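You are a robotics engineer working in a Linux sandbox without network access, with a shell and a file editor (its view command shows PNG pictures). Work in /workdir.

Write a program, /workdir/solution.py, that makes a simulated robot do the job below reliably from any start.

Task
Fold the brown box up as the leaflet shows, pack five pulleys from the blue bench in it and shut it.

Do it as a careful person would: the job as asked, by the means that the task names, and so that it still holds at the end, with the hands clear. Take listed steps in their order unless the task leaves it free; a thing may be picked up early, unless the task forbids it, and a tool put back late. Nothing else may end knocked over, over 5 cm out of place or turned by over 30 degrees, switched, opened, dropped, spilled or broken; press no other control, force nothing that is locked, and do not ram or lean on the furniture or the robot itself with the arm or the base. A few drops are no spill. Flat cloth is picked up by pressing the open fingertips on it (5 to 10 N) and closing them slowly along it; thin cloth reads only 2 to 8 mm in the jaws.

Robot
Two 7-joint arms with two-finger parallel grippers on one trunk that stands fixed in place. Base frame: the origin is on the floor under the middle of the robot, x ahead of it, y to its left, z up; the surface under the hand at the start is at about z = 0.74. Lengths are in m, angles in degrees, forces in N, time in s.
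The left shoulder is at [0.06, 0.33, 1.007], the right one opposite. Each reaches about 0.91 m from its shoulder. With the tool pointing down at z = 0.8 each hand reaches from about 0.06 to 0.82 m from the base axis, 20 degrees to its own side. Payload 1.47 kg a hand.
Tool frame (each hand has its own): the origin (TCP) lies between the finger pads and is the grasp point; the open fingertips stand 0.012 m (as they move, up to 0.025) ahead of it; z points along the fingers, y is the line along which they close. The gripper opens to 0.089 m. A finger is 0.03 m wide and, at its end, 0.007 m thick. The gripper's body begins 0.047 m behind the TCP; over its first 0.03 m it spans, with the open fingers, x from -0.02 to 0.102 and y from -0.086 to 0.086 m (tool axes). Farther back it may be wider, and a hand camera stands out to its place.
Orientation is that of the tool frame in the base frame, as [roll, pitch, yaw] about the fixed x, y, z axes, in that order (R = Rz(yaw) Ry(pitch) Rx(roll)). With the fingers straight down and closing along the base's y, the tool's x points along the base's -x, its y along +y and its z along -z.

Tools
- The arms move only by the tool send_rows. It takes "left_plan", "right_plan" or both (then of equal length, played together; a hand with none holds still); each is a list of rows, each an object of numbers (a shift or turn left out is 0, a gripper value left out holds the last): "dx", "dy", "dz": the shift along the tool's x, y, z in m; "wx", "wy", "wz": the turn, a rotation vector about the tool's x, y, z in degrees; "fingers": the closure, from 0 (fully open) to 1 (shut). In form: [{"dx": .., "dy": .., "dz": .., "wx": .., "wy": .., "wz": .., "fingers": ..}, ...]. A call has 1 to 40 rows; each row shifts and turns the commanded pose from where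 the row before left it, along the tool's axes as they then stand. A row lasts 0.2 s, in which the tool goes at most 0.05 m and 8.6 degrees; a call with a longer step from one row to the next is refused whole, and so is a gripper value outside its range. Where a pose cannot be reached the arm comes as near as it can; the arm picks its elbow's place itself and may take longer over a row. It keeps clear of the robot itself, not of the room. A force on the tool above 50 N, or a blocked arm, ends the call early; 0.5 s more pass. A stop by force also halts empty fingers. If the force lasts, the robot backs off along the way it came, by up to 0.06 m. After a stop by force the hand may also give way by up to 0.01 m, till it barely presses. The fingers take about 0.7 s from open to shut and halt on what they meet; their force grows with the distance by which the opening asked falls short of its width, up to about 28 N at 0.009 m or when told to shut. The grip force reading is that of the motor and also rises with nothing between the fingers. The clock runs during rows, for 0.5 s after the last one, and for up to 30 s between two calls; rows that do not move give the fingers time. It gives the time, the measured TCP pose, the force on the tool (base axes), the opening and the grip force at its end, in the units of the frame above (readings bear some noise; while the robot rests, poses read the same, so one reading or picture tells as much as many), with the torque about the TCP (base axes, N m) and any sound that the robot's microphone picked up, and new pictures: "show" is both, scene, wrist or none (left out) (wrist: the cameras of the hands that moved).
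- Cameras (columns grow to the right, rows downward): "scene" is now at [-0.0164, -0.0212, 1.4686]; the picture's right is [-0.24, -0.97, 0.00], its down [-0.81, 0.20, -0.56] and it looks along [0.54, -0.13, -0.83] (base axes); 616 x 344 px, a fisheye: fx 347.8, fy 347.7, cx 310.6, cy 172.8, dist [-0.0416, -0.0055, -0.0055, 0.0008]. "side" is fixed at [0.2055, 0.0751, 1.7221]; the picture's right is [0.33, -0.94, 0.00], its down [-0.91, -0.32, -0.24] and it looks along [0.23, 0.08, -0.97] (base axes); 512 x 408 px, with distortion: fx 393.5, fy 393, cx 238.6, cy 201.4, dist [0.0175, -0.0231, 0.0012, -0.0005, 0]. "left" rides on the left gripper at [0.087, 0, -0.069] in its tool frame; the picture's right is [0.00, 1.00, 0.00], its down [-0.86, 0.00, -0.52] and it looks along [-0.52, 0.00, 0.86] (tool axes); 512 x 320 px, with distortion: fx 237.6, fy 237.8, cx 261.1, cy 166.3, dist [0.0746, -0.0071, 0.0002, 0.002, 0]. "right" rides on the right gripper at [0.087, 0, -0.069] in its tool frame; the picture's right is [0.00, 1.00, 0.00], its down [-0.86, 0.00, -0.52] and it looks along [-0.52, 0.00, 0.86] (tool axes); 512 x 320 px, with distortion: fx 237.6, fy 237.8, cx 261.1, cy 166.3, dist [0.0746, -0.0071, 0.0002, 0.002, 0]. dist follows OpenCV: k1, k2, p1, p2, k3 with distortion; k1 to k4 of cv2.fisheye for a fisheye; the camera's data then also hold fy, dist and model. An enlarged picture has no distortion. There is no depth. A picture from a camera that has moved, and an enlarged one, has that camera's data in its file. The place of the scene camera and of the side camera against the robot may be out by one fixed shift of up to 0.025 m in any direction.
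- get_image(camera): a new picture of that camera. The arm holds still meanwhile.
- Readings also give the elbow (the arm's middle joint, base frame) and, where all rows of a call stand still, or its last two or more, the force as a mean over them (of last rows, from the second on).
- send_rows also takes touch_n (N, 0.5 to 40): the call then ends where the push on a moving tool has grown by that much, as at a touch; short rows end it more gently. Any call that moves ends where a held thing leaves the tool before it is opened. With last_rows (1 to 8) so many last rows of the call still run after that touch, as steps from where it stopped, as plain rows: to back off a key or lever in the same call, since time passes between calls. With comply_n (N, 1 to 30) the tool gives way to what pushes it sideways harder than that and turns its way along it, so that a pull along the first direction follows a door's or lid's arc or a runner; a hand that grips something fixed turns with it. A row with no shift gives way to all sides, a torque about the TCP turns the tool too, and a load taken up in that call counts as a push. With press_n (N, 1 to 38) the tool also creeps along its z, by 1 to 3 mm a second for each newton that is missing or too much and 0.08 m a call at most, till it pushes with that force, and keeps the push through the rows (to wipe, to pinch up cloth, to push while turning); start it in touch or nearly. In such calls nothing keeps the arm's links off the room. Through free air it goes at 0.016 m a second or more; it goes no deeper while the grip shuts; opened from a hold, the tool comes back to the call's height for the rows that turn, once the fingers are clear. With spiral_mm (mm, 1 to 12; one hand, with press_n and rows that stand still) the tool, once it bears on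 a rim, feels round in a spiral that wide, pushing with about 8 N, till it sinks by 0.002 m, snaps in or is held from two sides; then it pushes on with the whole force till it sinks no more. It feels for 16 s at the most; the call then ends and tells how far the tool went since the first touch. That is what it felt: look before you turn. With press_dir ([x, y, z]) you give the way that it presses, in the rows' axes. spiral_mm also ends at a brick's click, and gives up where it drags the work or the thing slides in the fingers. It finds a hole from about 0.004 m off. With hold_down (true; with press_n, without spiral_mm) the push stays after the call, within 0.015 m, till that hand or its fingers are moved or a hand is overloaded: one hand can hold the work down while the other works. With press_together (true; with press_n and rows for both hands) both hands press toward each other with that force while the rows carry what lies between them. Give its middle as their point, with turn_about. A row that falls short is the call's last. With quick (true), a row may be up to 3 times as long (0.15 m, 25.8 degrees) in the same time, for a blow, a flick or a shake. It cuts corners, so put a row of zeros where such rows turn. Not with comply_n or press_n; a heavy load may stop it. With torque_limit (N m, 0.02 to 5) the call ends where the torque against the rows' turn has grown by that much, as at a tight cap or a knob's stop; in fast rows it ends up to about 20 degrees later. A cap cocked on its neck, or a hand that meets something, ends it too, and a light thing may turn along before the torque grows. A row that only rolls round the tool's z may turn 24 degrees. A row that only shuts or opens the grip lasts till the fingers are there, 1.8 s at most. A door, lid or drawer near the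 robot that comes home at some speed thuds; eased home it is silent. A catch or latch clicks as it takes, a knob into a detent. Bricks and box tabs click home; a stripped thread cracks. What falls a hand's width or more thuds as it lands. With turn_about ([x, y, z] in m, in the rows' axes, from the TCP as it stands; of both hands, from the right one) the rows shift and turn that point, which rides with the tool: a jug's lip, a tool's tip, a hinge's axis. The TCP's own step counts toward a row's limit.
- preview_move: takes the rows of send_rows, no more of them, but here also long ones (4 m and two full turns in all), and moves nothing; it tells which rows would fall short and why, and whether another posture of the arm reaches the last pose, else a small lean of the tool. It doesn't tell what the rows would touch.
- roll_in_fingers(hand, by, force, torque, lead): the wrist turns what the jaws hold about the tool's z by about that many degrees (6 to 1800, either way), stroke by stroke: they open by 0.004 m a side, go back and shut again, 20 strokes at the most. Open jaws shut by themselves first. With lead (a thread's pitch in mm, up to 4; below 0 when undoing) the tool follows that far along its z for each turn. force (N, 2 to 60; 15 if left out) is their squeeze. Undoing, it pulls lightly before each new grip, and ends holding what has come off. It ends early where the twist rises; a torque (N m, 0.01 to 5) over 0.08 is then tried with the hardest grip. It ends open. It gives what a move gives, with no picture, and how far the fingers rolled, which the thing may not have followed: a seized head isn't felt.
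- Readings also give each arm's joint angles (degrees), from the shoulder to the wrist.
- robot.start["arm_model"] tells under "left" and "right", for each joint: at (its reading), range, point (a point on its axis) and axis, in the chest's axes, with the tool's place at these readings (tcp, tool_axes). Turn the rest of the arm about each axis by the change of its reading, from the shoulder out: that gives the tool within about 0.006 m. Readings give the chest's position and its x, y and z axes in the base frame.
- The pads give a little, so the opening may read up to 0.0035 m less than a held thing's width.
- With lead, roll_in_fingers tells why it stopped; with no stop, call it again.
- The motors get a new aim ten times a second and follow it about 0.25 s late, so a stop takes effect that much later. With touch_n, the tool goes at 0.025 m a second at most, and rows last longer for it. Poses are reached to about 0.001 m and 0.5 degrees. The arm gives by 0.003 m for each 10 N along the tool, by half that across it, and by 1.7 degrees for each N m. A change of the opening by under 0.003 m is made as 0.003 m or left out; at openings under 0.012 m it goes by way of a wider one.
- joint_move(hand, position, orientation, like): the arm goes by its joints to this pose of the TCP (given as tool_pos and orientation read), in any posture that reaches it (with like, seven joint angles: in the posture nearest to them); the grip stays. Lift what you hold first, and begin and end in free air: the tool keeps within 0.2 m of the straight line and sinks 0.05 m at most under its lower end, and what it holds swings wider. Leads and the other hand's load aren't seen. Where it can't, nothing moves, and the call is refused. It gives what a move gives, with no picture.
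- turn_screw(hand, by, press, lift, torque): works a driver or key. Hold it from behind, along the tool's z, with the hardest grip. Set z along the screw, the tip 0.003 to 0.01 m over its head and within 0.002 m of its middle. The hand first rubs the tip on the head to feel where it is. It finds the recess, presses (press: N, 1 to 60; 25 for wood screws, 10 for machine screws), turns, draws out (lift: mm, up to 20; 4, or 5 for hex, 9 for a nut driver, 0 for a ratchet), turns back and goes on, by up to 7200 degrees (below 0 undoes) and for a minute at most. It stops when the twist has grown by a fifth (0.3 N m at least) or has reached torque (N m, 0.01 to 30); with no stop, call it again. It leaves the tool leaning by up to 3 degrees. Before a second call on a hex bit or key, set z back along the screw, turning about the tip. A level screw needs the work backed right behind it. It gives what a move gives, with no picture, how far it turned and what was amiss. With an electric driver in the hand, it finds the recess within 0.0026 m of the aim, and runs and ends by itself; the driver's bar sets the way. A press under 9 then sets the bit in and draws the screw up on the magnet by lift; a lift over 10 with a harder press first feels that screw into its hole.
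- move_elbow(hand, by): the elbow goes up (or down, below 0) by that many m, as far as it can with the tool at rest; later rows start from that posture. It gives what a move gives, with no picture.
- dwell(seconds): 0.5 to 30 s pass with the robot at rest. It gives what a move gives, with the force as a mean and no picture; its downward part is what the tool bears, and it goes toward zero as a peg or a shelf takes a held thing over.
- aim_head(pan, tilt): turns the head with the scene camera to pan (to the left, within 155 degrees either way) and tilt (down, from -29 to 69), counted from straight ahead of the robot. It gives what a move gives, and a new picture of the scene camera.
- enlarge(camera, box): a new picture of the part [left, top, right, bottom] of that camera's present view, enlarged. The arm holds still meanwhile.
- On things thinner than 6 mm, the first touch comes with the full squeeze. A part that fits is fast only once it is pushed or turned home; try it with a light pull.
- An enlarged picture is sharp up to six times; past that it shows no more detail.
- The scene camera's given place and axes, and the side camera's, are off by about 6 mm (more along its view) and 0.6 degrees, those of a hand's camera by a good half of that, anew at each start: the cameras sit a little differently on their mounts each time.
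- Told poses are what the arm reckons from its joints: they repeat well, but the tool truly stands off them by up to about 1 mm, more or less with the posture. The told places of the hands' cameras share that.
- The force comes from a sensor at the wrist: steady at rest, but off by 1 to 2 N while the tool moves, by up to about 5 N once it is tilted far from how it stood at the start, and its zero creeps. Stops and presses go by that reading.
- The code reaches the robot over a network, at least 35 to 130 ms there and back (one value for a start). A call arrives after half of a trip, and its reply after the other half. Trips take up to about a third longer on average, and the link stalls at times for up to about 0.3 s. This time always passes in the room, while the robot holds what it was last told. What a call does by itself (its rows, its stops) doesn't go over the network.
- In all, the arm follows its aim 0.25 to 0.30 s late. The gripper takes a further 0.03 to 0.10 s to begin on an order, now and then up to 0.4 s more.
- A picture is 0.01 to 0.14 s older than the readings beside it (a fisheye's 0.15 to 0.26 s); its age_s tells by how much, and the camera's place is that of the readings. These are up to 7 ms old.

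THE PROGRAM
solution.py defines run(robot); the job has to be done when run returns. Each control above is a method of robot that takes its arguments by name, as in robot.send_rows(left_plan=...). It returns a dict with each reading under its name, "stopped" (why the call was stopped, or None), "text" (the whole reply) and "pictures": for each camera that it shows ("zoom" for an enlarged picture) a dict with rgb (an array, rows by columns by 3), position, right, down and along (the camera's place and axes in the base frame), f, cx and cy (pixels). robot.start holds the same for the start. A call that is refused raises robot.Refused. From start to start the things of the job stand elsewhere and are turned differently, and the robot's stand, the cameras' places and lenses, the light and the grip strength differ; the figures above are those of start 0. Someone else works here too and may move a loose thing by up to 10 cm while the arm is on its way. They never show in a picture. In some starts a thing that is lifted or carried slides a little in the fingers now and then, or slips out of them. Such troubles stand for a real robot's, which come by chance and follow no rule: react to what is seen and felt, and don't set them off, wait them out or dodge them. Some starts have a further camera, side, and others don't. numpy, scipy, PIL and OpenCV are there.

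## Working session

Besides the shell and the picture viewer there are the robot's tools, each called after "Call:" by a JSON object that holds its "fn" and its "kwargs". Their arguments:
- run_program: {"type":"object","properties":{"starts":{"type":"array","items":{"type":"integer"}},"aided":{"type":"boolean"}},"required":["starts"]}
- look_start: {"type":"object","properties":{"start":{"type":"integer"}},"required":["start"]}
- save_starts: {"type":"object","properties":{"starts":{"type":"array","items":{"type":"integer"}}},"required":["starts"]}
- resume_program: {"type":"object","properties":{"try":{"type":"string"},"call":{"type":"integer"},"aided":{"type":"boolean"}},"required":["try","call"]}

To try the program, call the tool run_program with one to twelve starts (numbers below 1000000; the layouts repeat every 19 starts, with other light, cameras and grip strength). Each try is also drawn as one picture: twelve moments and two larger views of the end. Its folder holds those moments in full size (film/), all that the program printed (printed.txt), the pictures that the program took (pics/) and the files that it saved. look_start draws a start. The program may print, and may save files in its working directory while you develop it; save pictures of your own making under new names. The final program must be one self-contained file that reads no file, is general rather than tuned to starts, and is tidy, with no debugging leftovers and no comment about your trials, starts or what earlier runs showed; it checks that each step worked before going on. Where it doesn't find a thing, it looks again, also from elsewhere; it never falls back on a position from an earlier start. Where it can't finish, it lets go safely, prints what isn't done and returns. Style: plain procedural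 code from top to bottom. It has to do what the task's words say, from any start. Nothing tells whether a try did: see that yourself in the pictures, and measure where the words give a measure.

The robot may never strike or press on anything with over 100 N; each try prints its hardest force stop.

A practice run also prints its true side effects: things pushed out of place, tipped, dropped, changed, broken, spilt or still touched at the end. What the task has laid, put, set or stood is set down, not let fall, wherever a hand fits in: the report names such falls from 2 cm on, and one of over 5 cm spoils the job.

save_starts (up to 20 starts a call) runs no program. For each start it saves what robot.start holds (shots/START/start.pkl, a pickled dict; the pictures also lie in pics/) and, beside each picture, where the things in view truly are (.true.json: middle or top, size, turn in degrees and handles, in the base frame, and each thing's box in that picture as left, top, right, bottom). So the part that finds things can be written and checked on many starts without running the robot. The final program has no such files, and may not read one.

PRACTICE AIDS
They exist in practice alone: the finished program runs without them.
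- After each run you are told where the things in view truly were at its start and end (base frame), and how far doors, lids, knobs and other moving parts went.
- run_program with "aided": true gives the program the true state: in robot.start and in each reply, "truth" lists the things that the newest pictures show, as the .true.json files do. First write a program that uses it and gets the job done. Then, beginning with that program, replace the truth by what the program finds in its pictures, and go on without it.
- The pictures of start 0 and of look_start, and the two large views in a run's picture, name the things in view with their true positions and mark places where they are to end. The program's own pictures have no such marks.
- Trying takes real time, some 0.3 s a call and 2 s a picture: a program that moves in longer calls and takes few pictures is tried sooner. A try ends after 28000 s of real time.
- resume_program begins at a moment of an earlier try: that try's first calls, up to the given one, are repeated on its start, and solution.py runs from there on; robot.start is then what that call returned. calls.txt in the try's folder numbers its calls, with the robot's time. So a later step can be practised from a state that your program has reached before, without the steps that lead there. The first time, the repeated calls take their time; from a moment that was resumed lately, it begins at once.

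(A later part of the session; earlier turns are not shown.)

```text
truly, at the start (base frame, m): brown box middle [0.494, 0.332, 0.741], turned -33.0 degrees; pulley middle [0.418, -0.083, 0.749], turned -64.0 degrees; brown box inside top [0.495, 0.334, 0.743], turned -33.0 degrees; pulley middle [0.5, 0.044, 0.749], turned -42.0 degrees; pulley middle [0.591, -0.047, 0.749], turned -4.0 degrees; pulley middle [0.508, -0.101, 0.749], turned -32.0 degrees; pulley middle [0.392, 0.065, 0.749], turned -96.0 degrees; brown box front wall middle [0.428, 0.231, 0.741], turned to -0.0 degrees (shut 90.0, open 0.0); brown box wall top middle [0.413, 0.208, 0.741], turned to -0.0 degrees (shut 90.0, open 0.0); brown box inner wall middle [0.398, 0.186, 0.741], turned to 0.0 degrees (shut 90.0, open 0.0); brown box right front ear middle [0.523, 0.167, 0.741], turned to -0.0 degrees (shut 90.0, open 0.0); brown box left front ear middle [0.33, 0.293, 0.741], turned to -0.0 degrees (shut 90.0, open 0.0); brown box right side middle [0.591, 0.269, 0.741], turned to 0.0 degrees (shut 90.0, open 0.0); brown box left side middle [0.397, 0.396, 0.741], turned to 0.0 degrees (shut 90.0, open 0.0); brown box back wall middle [0.56, 0.433, 0.741], turned to -0.0 degrees (shut 90.0, open 0.0); brown box right back ear middle [0.656, 0.37, 0.741], turned to 0.0 degrees (shut 90.0, open 0.0)
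truly, at the end (base frame, m): brown box middle [0.453, 0.123, 0.741], turned 0.0 degrees; pulley middle [0.499, 0.086, 0.752], turned -96.0 degrees; brown box inside top [0.453, 0.125, 0.743], turned 0.0 degrees; pulley middle [0.404, 0.168, 0.752], turned -82.0 degrees; pulley middle [0.407, 0.085, 0.752], turned 15.0 degrees; pulley middle [0.452, 0.126, 0.752], turned -64.0 degrees; pulley middle [0.5, 0.169, 0.752], turned -12.0 degrees; brown box wall top middle [0.453, 0.03, 0.79], turned to 89.6 degrees (shut 90.0, open 0.0); brown box right front ear middle [0.516, 0.03, 0.766], turned to 89.6 degrees (shut 90.0, open 0.0); brown box front wall middle [0.454, 0.026, 0.766], turned to 89.4 degrees (shut 90.0, open 0.0); brown box lid flap middle [0.453, 0.038, 0.768], turned to 86.9 degrees (shut 90.0, open 0.0); brown box inner wall middle [0.453, 0.033, 0.766], turned to 89.5 degrees (shut 90.0, open 0.0); brown box back wall middle [0.452, 0.221, 0.766], turned to 87.7 degrees (shut 90.0, open 0.0); brown box left front ear middle [0.391, 0.029, 0.765], turned to 89.6 degrees (shut 90.0, open 0.0); brown box left back ear middle [0.388, 0.216, 0.765], turned to 89.4 degrees (shut 90.0, open 0.0); brown box lid middle [0.453, 0.13, 0.789], turned to 92.9 degrees (shut 90.0, open 0.0)
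truly, parts that move: brown box front wall turns from 90 (shut) to 0 (open) degrees: -0 at the start, -0.1 to 90.6 on the way, 89.4 at the end; brown box wall top turns from 90 (shut) to 0 (open) degrees: -0 at the start, -0 to 97.2 on the way, 89.6 at the end; brown box inner wall turns from 90 (shut) to 0 (open) degrees: 0 at the start, 0 to 108.8 on the way, 89.5 at the end; brown box right front ear turns from 90 (shut) to 0 (open) degrees: -0 at the start, -25.8 to 151.2 on the way, 89.6 at the end; brown box left front ear turns from 90 (shut) to 0 (open) degrees: -0 at the start, -28.4 to 154.8 on the way, 89.6 at the end; brown box right side turns from 90 (shut) to 0 (open) degrees: 0 at the start, -0.1 to 145.5 on the way, 89.2 at the end; brown box left side turns from 90 (shut) to 0 (open) degrees: 0 at the start, 0 to 146.9 on the way, 90.2 at the end; brown box back wall turns from 90 (shut) to 0 (open) degrees: -0 at the start, -0 to 90.5 on the way, 87.7 at the end
The box is folded, packed and shut.

start 105: the program ran to its end; ended at 919 s after 497 calls; force stops 0; side effects: none; picture: runs/072_start105/film.png
truly, at the start (base frame, m): brown box middle [0.49, 0.22, 0.741], turned -20.0 degrees; pulley middle [0.408, -0.171, 0.749], turned -49.0 degrees; brown box inside top [0.491, 0.222, 0.743], turned -20.0 degrees; pulley middle [0.48, -0.074, 0.749], turned -33.0 degrees; pulley middle [0.493, -0.191, 0.749], turned -15.0 degrees; pulley middle [0.379, -0.023, 0.749], turned -116.0 degrees; pulley middle [0.615, -0.045, 0.749], turned -11.0 degrees; brown box right side middle [0.599, 0.18, 0.741], turned to 0.0 degrees (shut 90.0, open 0.0); brown box right back ear middle [0.64, 0.293, 0.741], turned to 0.0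 degrees (shut 90.0, open 0.0); brown box right front ear middle [0.556, 0.065, 0.741], turned to -0.0 degrees (shut 90.0, open 0.0); brown box back wall middle [0.532, 0.333, 0.741], turned to -0.0 degrees (shut 90.0, open 0.0); brown box front wall middle [0.449, 0.107, 0.741], turned to -0.0 degrees (shut 90.0, open 0.0); brown box wall top middle [0.439, 0.081, 0.741], turned to -0.0 degrees (shut 90.0, open 0.0); leaflet middle [0.855, 0.182, 0.873], turned -89.0 degrees; brown box inner wall middle [0.43, 0.056, 0.741], turned to 0.0 degrees (shut 90.0, open 0.0); brown box left side middle [0.382, 0.26, 0.741], turned to 0.0 degrees (shut 90.0, open 0.0)
truly, at the end (base frame, m): brown box middle [0.451, 0.126, 0.741], turned 0.0 degrees; pulley middle [0.448, 0.133, 0.752], turned -115.0 degrees; brown box inside top [0.451, 0.128, 0.743], turned 0.0 degrees; pulley middle [0.495, 0.174, 0.752], turned -51.0 degrees; pulley middle [0.498, 0.09, 0.752], turned 11.0 degrees; pulley middle [0.4, 0.172, 0.752], turned -48.0 degrees; pulley middle [0.402, 0.089, 0.752], turned -15.0 degrees; brown box wall top middle [0.451, 0.032, 0.789], turned to 91.9 degrees (shut 90.0, open 0.0); brown box right front ear middle [0.514, 0.033, 0.766], turned to 89.6 degrees (shut 90.0, open 0.0); brown box front wall middle [0.451, 0.029, 0.766], turned to 89.4 degrees (shut 90.0, open 0.0); brown box lid flap middle [0.451, 0.041, 0.768], turned to 86.6 degrees (shut 90.0, open 0.0); brown box inner wall middle [0.451, 0.036, 0.766], turned to 87.3 degrees (shut 90.0, open 0.0); brown box back wall middle [0.45, 0.224, 0.766], turned to 87.4 degrees (shut 90.0, open 0.0); brown box left front ear middle [0.389, 0.032, 0.765], turned to 89.6 degrees (shut 90.0, open 0.0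); brown box lid middle [0.451, 0.133, 0.789], turned to 93.0 degrees (shut 90.0, open 0.0); brown box left back ear middle [0.386, 0.219, 0.765], turned to 89.4 degrees (shut 90.0, open 0.0)
truly, parts that move: brown box right side turns from 90 (shut) to 0 (open) degrees: 0 at the start, -0.1 to 145.4 on the way, 89.4 at the end; brown box right back ear turns from 90 (shut) to 0 (open) degrees: 0 at the start, -25.7 to 151.7 on the way, 89.4 at the end; brown box right front ear turns from 90 (shut) to 0 (open) degrees: -0 at the start, -25.7 to 154.4 on the way, 89.6 at the end; brown box back wall turns from 90 (shut) to 0 (open) degrees: -0 at the start, -0 to 90.5 on the way, 87.4 at the end; brown box front wall turns from 90 (shut) to 0 (open) degrees: -0 at the start, -0.1 to 90.6 on the way, 89.4 at the end; brown box wall top turns from 90 (shut) to 0 (open) degrees: -0 at the start, -0 to 97.2 on the way, 91.9 at the end; brown box inner wall turns from 90 (shut) to 0 (open) degrees: 0 at the start, 0 to 107.7 on the way, 87.3 at the end; brown box left side turns from 90 (shut) to 0 (open) degrees: 0 at the start, 0 to 148.8 on the way, 90.1 at the end
The box is folded, packed and shut.

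start 106: the program ran to its end; ended at 917 s after 465 calls; force stops 0; side effects: none; picture: runs/072_start106/film.png
truly, at the start (base frame, m): brown box middle [0.518, 0.177, 0.741], turned 6.0 degrees; pulley middle [0.379, -0.173, 0.749], turned 0.0 degrees; brown box inside top [0.518, 0.179, 0.743], turned 6.0 degrees; pulley middle [0.48, -0.107, 0.749], turned -59.0 degrees; pulley middle [0.379, -0.083, 0.749], turned -60.0 degrees; pulley middle [0.42, -0.252, 0.749], turned -37.0 degrees; pulley middle [0.516, -0.207, 0.749], turned 21.0 degrees; brown box left side middle [0.403, 0.165, 0.741], turned to 0.0 degrees (shut 90.0, open 0.0); brown box left front ear middle [0.416, 0.043, 0.741], turned to -0.0 degrees (shut 90.0, open 0.0); brown box front wall middle [0.531, 0.057, 0.741], turned to -0.0 degrees (shut 90.0, open 0.0); brown box wall top middle [0.534, 0.03, 0.741], turned to -0.0 degrees (shut 90.0, open 0.0); brown box inner wall middle [0.537, 0.003, 0.741], turned to 0.0 degrees (shut 90.0, open 0.0); brown box left back ear middle [0.391, 0.285, 0.741], turned to 0.0 degrees (shut 90.0, open 0.0); brown box back wall middle [0.505, 0.298, 0.741], turned to -0.0 degrees (shut 90.0, open 0.0); brown box right side middle [0.633, 0.19, 0.741], turned to 0.0 degrees (shut 90.0, open 0.0); brown box right front ear middle [0.646, 0.068, 0.741], turned to -0.0 degrees (shut 90.0, open 0.0)
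truly, at the end (base frame, m): brown box middle [0.451, 0.124, 0.741], turned 1.0 degrees; pulley middle [0.45, 0.129, 0.752], turned -100.0 degrees; brown box inside top [0.451, 0.126, 0.743], turned 1.0 degrees; pulley middle [0.498, 0.171, 0.752], turned -58.0 degrees; pulley middle [0.402, 0.169, 0.752], turned 20.0 degrees; pulley middle [0.5, 0.087, 0.752], turned 21.0 degrees; pulley middle [0.402, 0.087, 0.752], turned -36.0 degrees; brown box wall top middle [0.452, 0.031, 0.789], turned to 92.0 degrees (shut 90.0, open 0.0); brown box right front ear middle [0.515, 0.031, 0.766], turned to 89.6 degrees (shut 90.0, open 0.0); brown box right back ear middle [0.515, 0.218, 0.766], turned to 89.4 degrees (shut 90.0, open 0.0); brown box front wall middle [0.452, 0.027, 0.766], turned to 89.4 degrees (shut 90.0, open 0.0); brown box inner wall middle [0.452, 0.034, 0.766], turned to 87.2 degrees (shut 90.0, open 0.0); brown box lid flap middle [0.452, 0.039, 0.768], turned to 86.4 degrees (shut 90.0, open 0.0); brown box back wall middle [0.45, 0.222, 0.766], turned to 87.4 degrees (shut 90.0, open 0.0); brown box left front ear middle [0.39, 0.03, 0.765], turned to 89.6 degrees (shut 90.0, open 0.0); brown box lid middle [0.451, 0.131, 0.788], turned to 93.3 degrees (shut 90.0, open 0.0)
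truly, parts that move: brown box left side turns from 90 (shut) to 0 (open) degrees: 0 at the start, 0 to 146.9 on the way, 90.2 at the end; brown box left front ear turns from 90 (shut) to 0 (open) degrees: -0 at the start, -28.5 to 153.8 on the way, 89.6 at the end; brown box front wall turns from 90 (shut) to 0 (open) degrees: -0 at the start, -0.1 to 90.6 on the way, 89.4 at the end; brown box wall top turns from 90 (shut) to 0 (open) degrees: -0 at the start, -0 to 97.3 on the way, 92 at the end; brown box inner wall turns from 90 (shut) to 0 (open) degrees: 0 at the start, 0 to 109.6 on the way, 87.2 at the end; brown box left back ear turns from 90 (shut) to 0 (open) degrees: 0 at the start, -28.5 to 151.4 on the way, 89.4 at the end; brown box back wall turns from 90 (shut) to 0 (open) degrees: -0 at the start, -0 to 90.5 on the way, 87.4 at the end; brown box right side turns from 90 (shut) to 0 (open) degrees: 0 at the start, -0.1 to 145.2 on the way, 89.4 at the end
The box is folded, packed and shut.

start 107: the program ran to its end; ended at 912 s after 476 calls; force stops 0; side effects: none; picture: runs/072_start107/film.png
truly, at the start (base frame, m): brown box middle [0.373, 0.191, 0.741], turned -4.0 degrees; pulley middle [0.488, -0.07, 0.749], turned 21.0 degrees; brown box inside top [0.373, 0.193, 0.743], turned -4.0 degrees; pulley middle [0.316, -0.077, 0.749], turned -90.0 degrees; pulley middle [0.3, -0.163, 0.749], turned -88.0 degrees; pulley middle [0.388, -0.082, 0.749], turned -20.0 degrees; pulley middle [0.424, -0.161, 0.749], turned 19.0 degrees; brown box right side middle [0.488, 0.183, 0.741], turned to 0.0 degrees (shut 90.0, open 0.0); brown box back wall middle [0.381, 0.311, 0.741], turned to -0.0 degrees (shut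 90.0, open 0.0); brown box right back ear middle [0.496, 0.303, 0.741], turned to 0.0 degrees (shut 90.0, open 0.0); brown box front wall middle [0.365, 0.07, 0.741], turned to -0.0 degrees (shut 90.0, open 0.0); brown box right front ear middle [0.48, 0.061, 0.741], turned to -0.0 degrees (shut 90.0, open 0.0); brown box left side middle [0.257, 0.198, 0.741], turned to 0.0 degrees (shut 90.0, open 0.0); brown box wall top middle [0.363, 0.043, 0.741], turned to -0.0 degrees (shut 90.0, open 0.0); brown box inner wall middle [0.361, 0.016, 0.741], turned to 0.0 degrees (shut 90.0, open 0.0); brown box left back ear middle [0.265, 0.318, 0.741], turned to 0.0 degrees (shut 90.0, open 0.0)
truly, at the end (base frame, m): brown box middle [0.351, 0.116, 0.741], turned 1.0 degrees; pulley middle [0.35, 0.121, 0.752], turned 1.0 degrees; brown box inside top [0.351, 0.118, 0.743], turned 1.0 degrees; pulley middle [0.304, 0.079, 0.752], turned -108.0 degrees; pulley middle [0.4, 0.08, 0.752], turned 19.0 degrees; pulley middle [0.399, 0.163, 0.752], turned 18.0 degrees; pulley middle [0.305, 0.162, 0.752], turned -88.0 degrees; brown box wall top middle [0.352, 0.023, 0.789], turned to 91.7 degrees (shut 90.0, open 0.0); brown box right front ear middle [0.415, 0.024, 0.766], turned to 89.6 degrees (shut 90.0, open 0.0); brown box right back ear middle [0.415, 0.21, 0.766], turned to 89.4 degrees (shut 90.0, open 0.0); brown box front wall middle [0.352, 0.02, 0.766], turned to 89.4 degrees (shut 90.0, open 0.0); brown box lid flap middle [0.352, 0.031, 0.768], turned to 86.5 degrees (shut 90.0, open 0.0); brown box inner wall middle [0.352, 0.027, 0.766], turned to 87.5 degrees (shut 90.0, open 0.0); brown box back wall middle [0.35, 0.214, 0.766], turned to 87.4 degrees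 (shut 90.0, open 0.0); brown box left front ear middle [0.29, 0.022, 0.765], turned to 89.6 degrees (shut 90.0, open 0.0); brown box lid middle [0.351, 0.124, 0.789], turned to 93.2 degrees (shut 90.0, open 0.0)
truly, parts that move: brown box right side turns from 90 (shut) to 0 (open) degrees: 0 at the start, -0.1 to 146.6 on the way, 89.4 at the end; brown box back wall turns from 90 (shut) to 0 (open) degrees: -0 at the start, -0 to 90.5 on the way, 87.4 at the end; brown box right back ear turns from 90 (shut) to 0 (open) degrees: 0 at the start, -27.9 to 151.2 on the way, 89.4 at the end; brown box front wall turns from 90 (shut) to 0 (open) degrees: -0 at the start, -0.1 to 90.6 on the way, 89.4 at the end; brown box right front ear turns from 90 (shut) to 0 (open) degrees: -0 at the start, -27.9 to 153.7 on the way, 89.6 at the end; brown box left side turns from 90 (shut) to 0 (open) degrees: 0 at the start, 0 to 149.8 on the way, 90.3 at the end; brown box wall top turns from 90 (shut) to 0 (open) degrees: -0 at the start, -0 to 97.3 on the way, 91.7 at the end; brown box inner wall turns from 90 (shut) to 0 (open) degrees: 0 at the start, 0 to 106.9 on the way, 87.5 at the end
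The box is folded, packed and shut.

start 108: the program ran to its end; ended at 960 s after 488 calls; force stops 0; side effects: none; picture: runs/072_start108/film.png
truly, at the start (base frame, m): brown box middle [0.586, 0.23, 0.741], turned -17.0 degrees; pulley middle [0.473, -0.21, 0.749], turned -72.0 degrees; brown box inside top [0.586, 0.231, 0.743], turned -17.0 degrees; pulley middle [0.552, -0.05, 0.749], turned -39.0 degrees; pulley middle [0.569, -0.184, 0.749], turned -2.0 degrees; pulley middle [0.659, -0.136, 0.749], turned -5.0 degrees; pulley middle [0.433, -0.067, 0.749], turned -89.0 degrees; brown box left front ear middle [0.44, 0.146, 0.741], turned to -0.0 degrees (shut 90.0, open 0.0); brown box wall top middle [0.543, 0.088, 0.741], turned to -0.0 degrees (shut 90.0, open 0.0); brown box front wall middle [0.551, 0.114, 0.741], turned to -0.0 degrees (shut 90.0, open 0.0); brown box inner wall middle [0.535, 0.062, 0.741], turned to 0.0 degrees (shut 90.0, open 0.0); brown box left side middle [0.475, 0.263, 0.741], turned to 0.0 degrees (shut 90.0, open 0.0); brown box right front ear middle [0.661, 0.079, 0.741], turned to -0.0 degrees (shut 90.0, open 0.0); brown box right side middle [0.696, 0.196, 0.741], turned to 0.0 degrees (shut 90.0, open 0.0); brown box left back ear middle [0.51, 0.378, 0.741], turned to 0.0 degrees (shut 90.0, open 0.0); brown box back wall middle [0.62, 0.345, 0.741], turned to -0.0 degrees (shut 90.0, open 0.0)
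truly, at the end (base frame, m): brown box middle [0.503, 0.124, 0.741], turned 1.0 degrees; pulley middle [0.501, 0.129, 0.752], turned -19.0 degrees; brown box inside top [0.502, 0.126, 0.743], turned 1.0 degrees; pulley middle [0.55, 0.17, 0.752], turned -88.0 degrees; pulley middle [0.454, 0.169, 0.752], turned -5.0 degrees; pulley middle [0.552, 0.087, 0.752], turned -1.0 degrees; pulley middle [0.454, 0.086, 0.752], turned -72.0 degrees; brown box wall top middle [0.504, 0.031, 0.789], turned to 92.9 degrees (shut 90.0, open 0.0); brown box right front ear middle [0.566, 0.031, 0.766], turned to 89.6 degrees (shut 90.0, open 0.0); brown box front wall middle [0.504, 0.027, 0.766], turned to 89.4 degrees (shut 90.0, open 0.0); brown box lid flap middle [0.504, 0.039, 0.768], turned to 86.5 degrees (shut 90.0, open 0.0); brown box inner wall middle [0.504, 0.034, 0.766], turned to 86.3 degrees (shut 90.0, open 0.0); brown box right back ear middle [0.566, 0.218, 0.766], turned to 89.4 degrees (shut 90.0, open 0.0); brown box back wall middle [0.501, 0.222, 0.766], turned to 87.4 degrees (shut 90.0, open 0.0); brown box left front ear middle [0.441, 0.03, 0.765], turned to 89.6 degrees (shut 90.0, open 0.0); brown box left back ear middle [0.437, 0.217, 0.765], turned to 89.4 degrees (shut 90.0, open 0.0)
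truly, parts that move: brown box left front ear turns from 90 (shut) to 0 (open) degrees: -0 at the start, -27.9 to 155 on the way, 89.6 at the end; brown box wall top turns from 90 (shut) to 0 (open) degrees: -0 at the start, -0 to 97.3 on the way, 92.9 at the end; brown box front wall turns from 90 (shut) to 0 (open) degrees: -0 at the start, -0.1 to 90.6 on the way, 89.4 at the end; brown box inner wall turns from 90 (shut) to 0 (open) degrees: 0 at the start, 0 to 108.3 on the way, 86.3 at the end; brown box left side turns from 90 (shut) to 0 (open) degrees: 0 at the start, 0 to 146.7 on the way, 90.2 at the end; brown box right front ear turns from 90 (shut) to 0 (open) degrees: -0 at the start, -26.9 to 150.9 on the way, 89.6 at the end; brown box right side turns from 90 (shut) to 0 (open) degrees: 0 at the start, -0.1 to 145.8 on the way, 89.6 at the end; brown box left back ear turns from 90 (shut) to 0 (open) degrees: 0 at the start, -27.9 to 153.3 on the way, 89.4 at the end
The box is folded, packed and shut.

start 109: the program ran to its end; ended at 952 s after 507 calls; force stops 0; side effects: none; picture: runs/072_start109/film.png
truly, at the start (base frame, m): brown box middle [0.508, 0.322, 0.741], turned 24.0 degrees; pulley middle [0.578, 0.033, 0.749], turned 3.0 degrees; brown box inside top [0.508, 0.323, 0.743], turned 24.0 degrees; pulley middle [0.391, -0.078, 0.749], turned -73.0 degrees; pulley middle [0.527, -0.105, 0.749], turned -35.0 degrees; pulley middle [0.401, 0.021, 0.749], turned -87.0 degrees; pulley middle [0.486, 0.039, 0.749], turned -15.0 degrees; brown box left side middle [0.403, 0.274, 0.741], turned to 0.0 degrees (shut 90.0, open 0.0); brown box left back ear middle [0.354, 0.384, 0.741], turned to 0.0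 degrees (shut 90.0, open 0.0); brown box back wall middle [0.459, 0.432, 0.741], turned to -0.0 degrees (shut 90.0, open 0.0); brown box left front ear middle [0.453, 0.163, 0.741], turned to -0.0 degrees (shut 90.0, open 0.0); brown box front wall middle [0.558, 0.212, 0.741], turned to -0.0 degrees (shut 90.0, open 0.0); brown box wall top middle [0.569, 0.187, 0.741], turned to -0.0 degrees (shut 90.0, open 0.0); brown box right side middle [0.614, 0.369, 0.741], turned to 0.0 degrees (shut 90.0, open 0.0); brown box inner wall middle [0.58, 0.162, 0.741], turned to 0.0 degrees (shut 90.0, open 0.0); brown box right back ear middle [0.564, 0.479, 0.741], turned to 0.0 degrees (shut 90.0, open 0.0)
truly, at the end (base frame, m): brown box middle [0.449, 0.124, 0.741], turned 0.0 degrees; pulley middle [0.45, 0.128, 0.752], turned -35.0 degrees; brown box inside top [0.449, 0.125, 0.743], turned 0.0 degrees; pulley middle [0.401, 0.085, 0.752], turned 84.0 degrees; pulley middle [0.401, 0.171, 0.752], turned -105.0 degrees; pulley middle [0.496, 0.088, 0.752], turned -74.0 degrees; pulley middle [0.498, 0.171, 0.752], turned -35.0 degrees; brown box wall top middle [0.45, 0.03, 0.79], turned to 90.4 degrees (shut 90.0, open 0.0); brown box front wall middle [0.45, 0.027, 0.766], turned to 89.4 degrees (shut 90.0, open 0.0); brown box right back ear middle [0.513, 0.218, 0.766], turned to 89.4 degrees (shut 90.0, open 0.0); brown box lid flap middle [0.45, 0.038, 0.768], turned to 86.6 degrees (shut 90.0, open 0.0); brown box inner wall middle [0.45, 0.034, 0.766], turned to 88.8 degrees (shut 90.0, open 0.0); brown box back wall middle [0.449, 0.221, 0.766], turned to 87.4 degrees (shut 90.0, open 0.0); brown box left front ear middle [0.388, 0.03, 0.765], turned to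 89.6 degrees (shut 90.0, open 0.0); brown box lid middle [0.449, 0.131, 0.789], turned to 93.1 degrees (shut 90.0, open 0.0); brown box left back ear middle [0.384, 0.217, 0.765], turned to 89.4 degrees (shut 90.0, open 0.0)
truly, parts that move: brown box left side turns from 90 (shut) to 0 (open) degrees: 0 at the start, 0 to 147.3 on the way, 90.3 at the end; brown box left back ear turns from 90 (shut) to 0 (open) degrees: 0 at the start, -30.3 to 151.3 on the way, 89.4 at the end; brown box back wall turns from 90 (shut) to 0 (open) degrees: -0 at the start, -0 to 90.5 on the way, 87.4 at the end; brown box left front ear turns from 90 (shut) to 0 (open) degrees: -0 at the start, -30.3 to 157.6 on the way, 89.6 at the end; brown box front wall turns from 90 (shut) to 0 (open) degrees: -0 at the start, -0.1 to 90.6 on the way, 89.4 at the end; brown box wall top turns from 90 (shut) to 0 (open) degrees: -0 at the start, -0 to 97.4 on the way, 90.4 at the end; brown box right side turns from 90 (shut) to 0 (open) degrees: 0 at the start, -0.1 to 146.4 on the way, 89.3 at the end; brown box inner wall turns from 90 (shut) to 0 (open) degrees: 0 at the start, 0 to 109.7 on the way, 88.8 at the end
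The box is folded, packed and shut.
```

```bash
cd /workdir && cp solution.py old/solution_run072.py && ls runs/072_start99 runs/072_start99/film && ls runs/072_start99/pics | tail -6 && cat tmp/mont.py && grep -n "left the tool" -B12 -A8 runs/072_start99/calls.txt | cut -c1-200
```

```text
runs/072_start99:
calls.txt
film
film.png
pics
printed.txt
solution.py

runs/072_start99/film:
00_0s.png
01_63s.png
02_135s.png
03_245s.png
04_384s.png
05_454s.png
06_550s.png
07_658s.png
08_718s.png
09_786s.png
10_887s.png
11_946s.png
548_scene.json
548_scene.png
549_left.json
549_left.png
550_right.json
550_right.png
import sys
from PIL import Image, ImageDraw
def mont(files,out,cols=3,scale=1.0):
    ims=[Image.open(f).convert('RGB') for f in files]
    w=max(i.width for i in ims);h=max(i.height for i in ims)
    w=int(w*scale);h=int(h*scale)
    rows=(len(ims)+cols-1)//cols
    M=Image.new('RGB',(w*cols,h*rows))
    for k,(i,f) in enumerate(zip(ims,files)):
        i=i.resize((int(i.width*scale),int(i.height*scale)),Image.LANCZOS)
        ImageDraw.Draw(i).text((2,2),'/'.join(f.split('/')[-3:]),fill=(255,255,0))
        M.paste(i,((k%cols)*w,(k//cols)*h))
    M.save(out)
if __name__=='__main__':
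    mont(sys.argv[4:],sys.argv[1],int(sys.argv[2]),float(sys.argv[3]))
```

View /workdir/runs/072_start99/film.png

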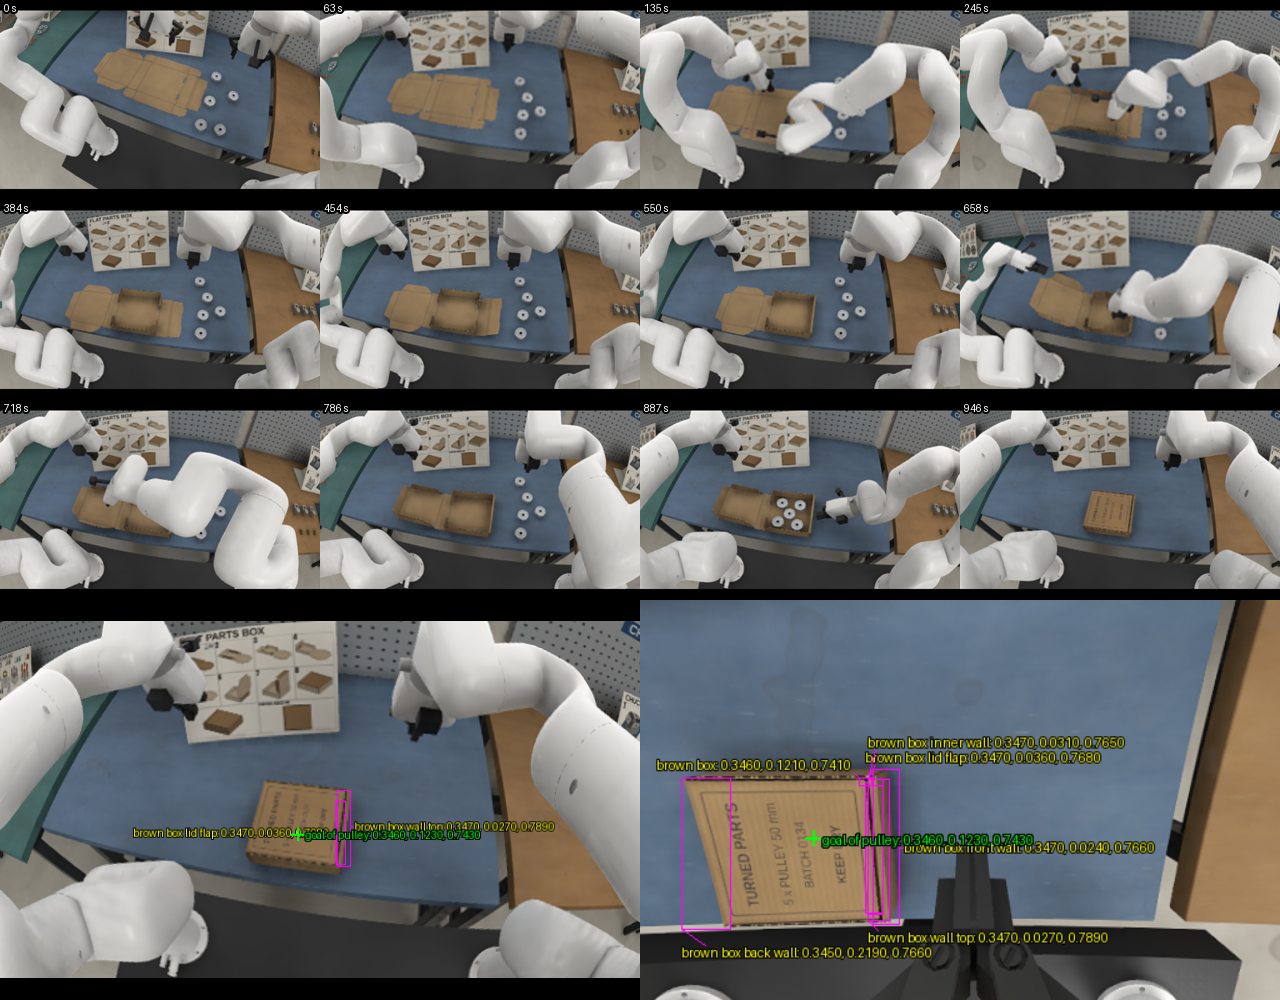

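```bash
cd /workdir && python tmp/mont.py tmp/end072.png 4 0.75 $(for s in 98 99 100 101 102 103 104 105 106 107 108 109; do ls runs/072_start$s/pics/*_right.png | tail -1; done) && awk '$0 ~ / (4[0-5][0-9])(\.[0-9]+)? ?s/' runs/072_start99/calls.txt | cut -c1-160 | head -50; head -3 runs/072_start99/calls.txt | cut -c1-200
```

```text
220 401.2 s send_rows
221 402.4 s send_rows
222 404.1 s send_rows
223 405.6 s send_rows
224 407.0 s send_rows
225 408.4 s send_rows
226 412.7 s send_rows
227 412.8 s get_image
228 412.9 s get_image
229 413.1 s get_image
230 415.8 s send_rows
231 415.9 s get_image
232 419.5 s send_rows
233 421.3 s send_rows
234 422.1 s send_rows
235 423.1 s send_rows
236 426.9 s send_rows
237 430.1 s send_rows
238 431.3 s send_rows
239 433.4 s send_rows
240 439.0 s dwell
241 440.4 s send_rows
242 441.8 s send_rows
243 444.6 s send_rows
244 445.6 s send_rows
245 448.0 s send_rows
246 449.2 s send_rows
247 450.2 s send_rows
248 453.6 s send_rows
249 453.7 s get_image
250 453.9 s get_image
251 454.0 s get_image
252 457.0 s send_rows
253 457.1 s get_image
1 1.0 s send_rows
2 4.5 s joint_move
3 8.8 s joint_move
```

View /workdir/tmp/end072.png

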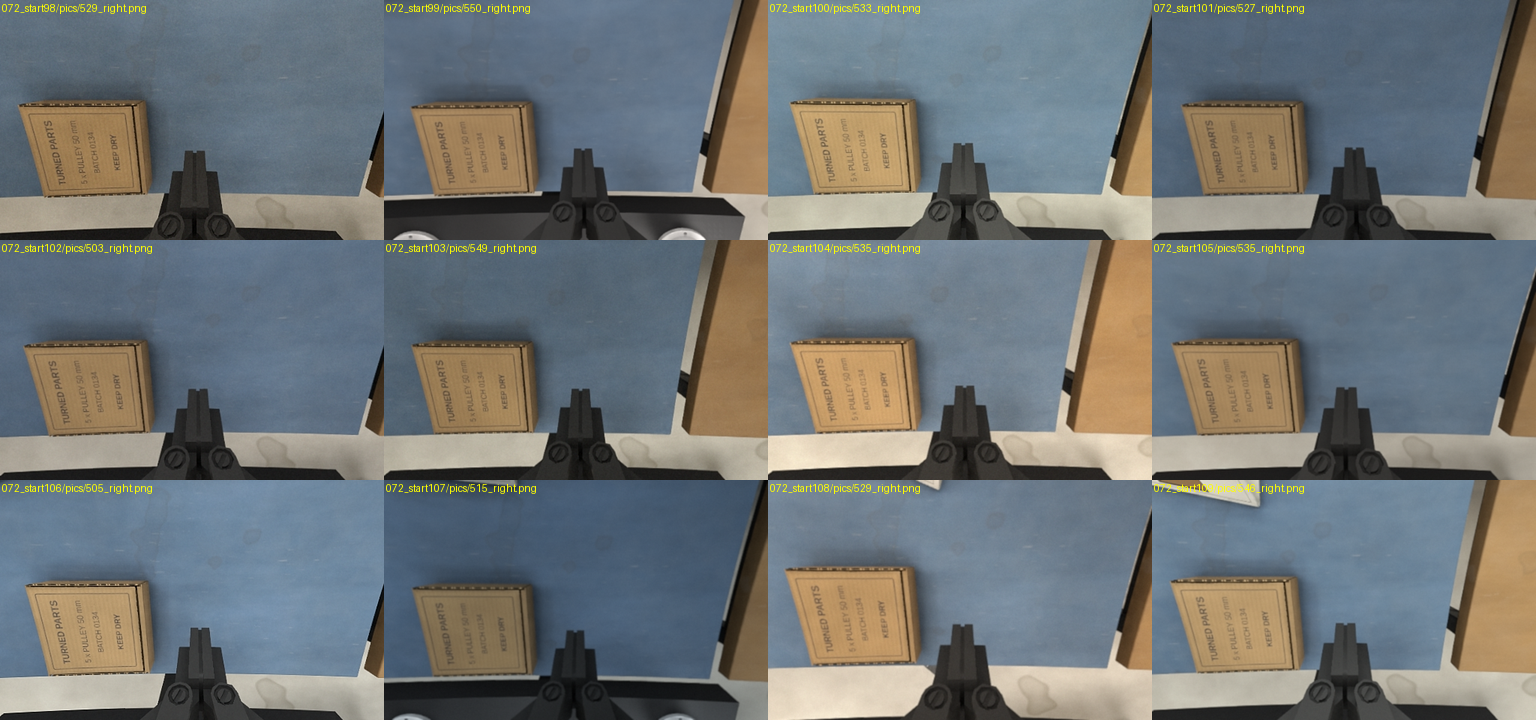

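Call:
{"fn": "run_program", "kwargs": {"starts": [110,111,112,113,114,115,116,129,130,131,132,133], "aided": false}}

```text
start 110: the program ran to its end; ended at 938 s after 479 calls; force stops 0; side effects: none; picture: runs/073_start110/film.png
truly, at the start (base frame, m): brown box middle [0.499, 0.232, 0.741], turned 9.0 degrees; pulley middle [0.574, -0.179, 0.749], turned 5.0 degrees; brown box inside top [0.498, 0.234, 0.743], turned 9.0 degrees; pulley middle [0.397, -0.041, 0.749], turned -61.0 degrees; pulley middle [0.489, -0.052, 0.749], turned -31.0 degrees; pulley middle [0.39, -0.18, 0.749], turned -68.0 degrees; pulley middle [0.63, -0.016, 0.749], turned 20.0 degrees; brown box left side middle [0.384, 0.214, 0.741], turned to 0.0 degrees (shut 90.0, open 0.0); brown box left front ear middle [0.403, 0.093, 0.741], turned to -0.0 degrees (shut 90.0, open 0.0); brown box front wall middle [0.517, 0.113, 0.741], turned to -0.0 degrees (shut 90.0, open 0.0); brown box wall top middle [0.521, 0.086, 0.741], turned to -0.0 degrees (shut 90.0, open 0.0); brown box inner wall middle [0.525, 0.059, 0.741], turned to 0.0 degrees (shut 90.0, open 0.0); brown box left back ear middle [0.366, 0.333, 0.741], turned to 0.0 degrees (shut 90.0, open 0.0); brown box back wall middle [0.48, 0.351, 0.741], turned to -0.0 degrees (shut 90.0, open 0.0); brown box right side middle [0.613, 0.25, 0.741], turned to 0.0 degrees (shut 90.0, open 0.0); brown box right front ear middle [0.631, 0.128, 0.741], turned to -0.0 degrees (shut 90.0, open 0.0)
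truly, at the end (base frame, m): brown box middle [0.451, 0.126, 0.741], turned 1.0 degrees; pulley middle [0.451, 0.13, 0.752], turned 18.0 degrees; brown box inside top [0.451, 0.127, 0.743], turned 1.0 degrees; pulley middle [0.498, 0.172, 0.752], turned -62.0 degrees; pulley middle [0.402, 0.17, 0.752], turned -31.0 degrees; pulley middle [0.5, 0.088, 0.752], turned 6.0 degrees; pulley middle [0.402, 0.088, 0.752], turned -69.0 degrees; brown box wall top middle [0.452, 0.032, 0.789], turned to 91.2 degrees (shut 90.0, open 0.0); brown box right front ear middle [0.515, 0.033, 0.766], turned to 89.6 degrees (shut 90.0, open 0.0); brown box right back ear middle [0.515, 0.22, 0.766], turned to 89.4 degrees (shut 90.0, open 0.0); brown box front wall middle [0.452, 0.029, 0.766], turned to 89.4 degrees (shut 90.0, open 0.0); brown box lid flap middle [0.452, 0.04, 0.768], turned to 86.4 degrees (shut 90.0, open 0.0); brown box inner wall middle [0.452, 0.036, 0.766], turned to 88.0 degrees (shut 90.0, open 0.0); brown box back wall middle [0.451, 0.223, 0.766], turned to 87.4 degrees (shut 90.0, open 0.0); brown box left front ear middle [0.39, 0.032, 0.765], turned to 89.6 degrees (shut 90.0, open 0.0); brown box lid middle [0.451, 0.133, 0.788], turned to 93.2 degrees (shut 90.0, open 0.0)
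truly, parts that move: brown box left side turns from 90 (shut) to 0 (open) degrees: 0 at the start, 0 to 149.7 on the way, 90.4 at the end; brown box left front ear turns from 90 (shut) to 0 (open) degrees: -0 at the start, -40 to 154.8 on the way, 89.6 at the end; brown box front wall turns from 90 (shut) to 0 (open) degrees: -0 at the start, -0.1 to 90.6 on the way, 89.4 at the end; brown box wall top turns from 90 (shut) to 0 (open) degrees: -0 at the start, -0 to 97.2 on the way, 91.2 at the end; brown box inner wall turns from 90 (shut) to 0 (open) degrees: 0 at the start, 0 to 109.7 on the way, 88 at the end; brown box left back ear turns from 90 (shut) to 0 (open) degrees: 0 at the start, -40 to 152.7 on the way, 89.4 at the end; brown box back wall turns from 90 (shut) to 0 (open) degrees: -0 at the start, -0 to 90.5 on the way, 87.4 at the end; brown box right side turns from 90 (shut) to 0 (open) degrees: 0 at the start, -0.1 to 146.6 on the way, 89.4 at the end
The box is folded, packed and shut.

start 111: the program ran to its end; ended at 922 s after 495 calls; force stops 0; side effects: none; picture: runs/073_start111/film.png
truly, at the start (base frame, m): brown box middle [0.386, 0.248, 0.741], turned 10.0 degrees; pulley middle [0.542, 0.047, 0.749], turned -10.0 degrees; brown box inside top [0.385, 0.25, 0.743], turned 10.0 degrees; pulley middle [0.486, -0.115, 0.749], turned -36.0 degrees; pulley middle [0.275, -0.011, 0.749], turned -90.0 degrees; pulley middle [0.308, -0.155, 0.749], turned -40.0 degrees; pulley middle [0.359, -0.017, 0.749], turned -53.0 degrees; brown box front wall middle [0.408, 0.13, 0.741], turned to -0.0 degrees (shut 90.0, open 0.0); brown box right side middle [0.5, 0.269, 0.741], turned to 0.0 degrees (shut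 90.0, open 0.0); brown box wall top middle [0.413, 0.103, 0.741], turned to -0.0 degrees (shut 90.0, open 0.0); brown box left side middle [0.272, 0.227, 0.741], turned to 0.0 degrees (shut 90.0, open 0.0); brown box right front ear middle [0.522, 0.149, 0.741], turned to -0.0 degrees (shut 90.0, open 0.0); brown box inner wall middle [0.418, 0.076, 0.741], turned to 0.0 degrees (shut 90.0, open 0.0); brown box back wall middle [0.364, 0.367, 0.741], turned to -0.0 degrees (shut 90.0, open 0.0); brown box left front ear middle [0.294, 0.107, 0.741], turned to -0.0 degrees (shut 90.0, open 0.0); brown box right back ear middle [0.478, 0.388, 0.741], turned to 0.0 degrees (shut 90.0, open 0.0)
truly, at the end (base frame, m): brown box middle [0.354, 0.117, 0.741], turned 0.0 degrees; pulley middle [0.354, 0.122, 0.752], turned -11.0 degrees; brown box inside top [0.354, 0.119, 0.743], turned 0.0 degrees; pulley middle [0.403, 0.163, 0.752], turned -109.0 degrees; pulley middle [0.306, 0.078, 0.752], turned -33.0 degrees; pulley middle [0.305, 0.163, 0.752], turned -35.0 degrees; pulley middle [0.401, 0.08, 0.752], turned -39.0 degrees; brown box wall top middle [0.355, 0.024, 0.789], turned to 91.0 degrees (shut 90.0, open 0.0); brown box right front ear middle [0.418, 0.024, 0.766], turned to 89.6 degrees (shut 90.0, open 0.0); brown box right back ear middle [0.418, 0.211, 0.766], turned to 89.4 degrees (shut 90.0, open 0.0); brown box front wall middle [0.355, 0.021, 0.766], turned to 89.4 degrees (shut 90.0, open 0.0); brown box lid flap middle [0.355, 0.032, 0.768], turned to 86.5 degrees (shut 90.0, open 0.0); brown box inner wall middle [0.355, 0.028, 0.766], turned to 88.1 degrees (shut 90.0, open 0.0); brown box back wall middle [0.353, 0.215, 0.766], turned to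 87.4 degrees (shut 90.0, open 0.0); brown box left front ear middle [0.293, 0.023, 0.765], turned to 89.6 degrees (shut 90.0, open 0.0); leaflet middle [0.676, 0.398, 0.873], turned -90.0 degrees
truly, parts that move: brown box front wall turns from 90 (shut) to 0 (open) degrees: -0 at the start, -0.1 to 90.6 on the way, 89.4 at the end; brown box right side turns from 90 (shut) to 0 (open) degrees: 0 at the start, -0.1 to 146.1 on the way, 89.3 at the end; brown box wall top turns from 90 (shut) to 0 (open) degrees: -0 at the start, -0 to 97.2 on the way, 91 at the end; brown box left side turns from 90 (shut) to 0 (open) degrees: 0 at the start, 0 to 148.6 on the way, 90.1 at the end; brown box right front ear turns from 90 (shut) to 0 (open) degrees: -0 at the start, -27.6 to 154 on the way, 89.6 at the end; brown box inner wall turns from 90 (shut) to 0 (open) degrees: 0 at the start, -0.1 to 109.1 on the way, 88.1 at the end; brown box back wall turns from 90 (shut) to 0 (open) degrees: -0 at the start, -0 to 90.5 on the way, 87.4 at the end; brown box left front ear turns from 90 (shut) to 0 (open) degrees: -0 at the start, -35.8 to 154.4 on the way, 89.6 at the end
The box is folded, packed and shut.

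start 112: the program ran to its end; ended at 953 s after 499 calls; force stops 0; side effects: none; picture: runs/073_start112/film.png
truly, at the start (base frame, m): brown box middle [0.577, 0.324, 0.741], turned -21.0 degrees; pulley middle [0.452, -0.003, 0.749], turned -64.0 degrees; brown box inside top [0.578, 0.326, 0.743], turned -21.0 degrees; pulley middle [0.551, -0.141, 0.749], turned 21.0 degrees; pulley middle [0.462, 0.094, 0.749], turned -57.0 degrees; pulley middle [0.423, -0.085, 0.749], turned -65.0 degrees; pulley middle [0.549, 0.025, 0.749], turned 17.0 degrees; brown box left front ear middle [0.425, 0.252, 0.741], turned to -0.0 degrees (shut 90.0, open 0.0); brown box left side middle [0.469, 0.366, 0.741], turned to 0.0 degrees (shut 90.0, open 0.0); brown box front wall middle [0.533, 0.212, 0.741], turned to -0.0 degrees (shut 90.0, open 0.0); brown box wall top middle [0.523, 0.186, 0.741], turned to -0.0 degrees (shut 90.0, open 0.0); brown box inner wall middle [0.513, 0.161, 0.741], turned to 0.0 degrees (shut 90.0, open 0.0); brown box left back ear middle [0.514, 0.478, 0.741], turned to 0.0 degrees (shut 90.0, open 0.0); brown box right front ear middle [0.64, 0.168, 0.741], turned to -0.0 degrees (shut 90.0, open 0.0); brown box back wall middle [0.621, 0.436, 0.741], turned to -0.0 degrees (shut 90.0, open 0.0); brown box right side middle [0.685, 0.282, 0.741], turned to 0.0 degrees (shut 90.0, open 0.0)
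truly, at the end (base frame, m): brown box middle [0.504, 0.125, 0.741], turned 1.0 degrees; pulley middle [0.55, 0.171, 0.752], turned -97.0 degrees; brown box inside top [0.504, 0.126, 0.743], turned 1.0 degrees; pulley middle [0.551, 0.088, 0.752], turned -3.0 degrees; pulley middle [0.456, 0.087, 0.752], turned -68.0 degrees; pulley middle [0.502, 0.13, 0.752], turned -44.0 degrees; pulley middle [0.454, 0.17, 0.752], turned 21.0 degrees; brown box wall top middle [0.505, 0.031, 0.789], turned to 91.3 degrees (shut 90.0, open 0.0); brown box right front ear middle [0.568, 0.032, 0.766], turned to 89.6 degrees (shut 90.0, open 0.0); brown box front wall middle [0.505, 0.028, 0.766], turned to 89.4 degrees (shut 90.0, open 0.0); brown box inner wall middle [0.505, 0.035, 0.766], turned to 87.8 degrees (shut 90.0, open 0.0); brown box lid flap middle [0.505, 0.04, 0.767], turned to 86.3 degrees (shut 90.0, open 0.0); brown box right back ear middle [0.568, 0.219, 0.766], turned to 89.4 degrees (shut 90.0, open 0.0); brown box back wall middle [0.503, 0.222, 0.766], turned to 87.4 degrees (shut 90.0, open 0.0); brown box left front ear middle [0.443, 0.031, 0.765], turned to 89.6 degrees (shut 90.0, open 0.0); brown box left back ear middle [0.439, 0.217, 0.765], turned to 89.4 degrees (shut 90.0, open 0.0)
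truly, parts that move: brown box left front ear turns from 90 (shut) to 0 (open) degrees: -0 at the start, -28.1 to 153.1 on the way, 89.6 at the end; brown box left side turns from 90 (shut) to 0 (open) degrees: 0 at the start, 0 to 146.8 on the way, 90.3 at the end; brown box front wall turns from 90 (shut) to 0 (open) degrees: -0 at the start, -0.1 to 90.6 on the way, 89.4 at the end; brown box wall top turns from 90 (shut) to 0 (open) degrees: -0 at the start, -0 to 97.2 on the way, 91.3 at the end; brown box inner wall turns from 90 (shut) to 0 (open) degrees: 0 at the start, 0 to 109.1 on the way, 87.8 at the end; brown box left back ear turns from 90 (shut) to 0 (open) degrees: 0 at the start, -28 to 153.2 on the way, 89.4 at the end; brown box right front ear turns from 90 (shut) to 0 (open) degrees: -0 at the start, -23.5 to 150.5 on the way, 89.6 at the end; brown box back wall turns from 90 (shut) to 0 (open) degrees: -0 at the start, -0 to 90.5 on the way, 87.4 at the end
The box is folded, packed and shut.

start 113: the program ran to its end; ended at 941 s after 510 calls; force stops 0; side effects: none; picture: runs/073_start113/film.png
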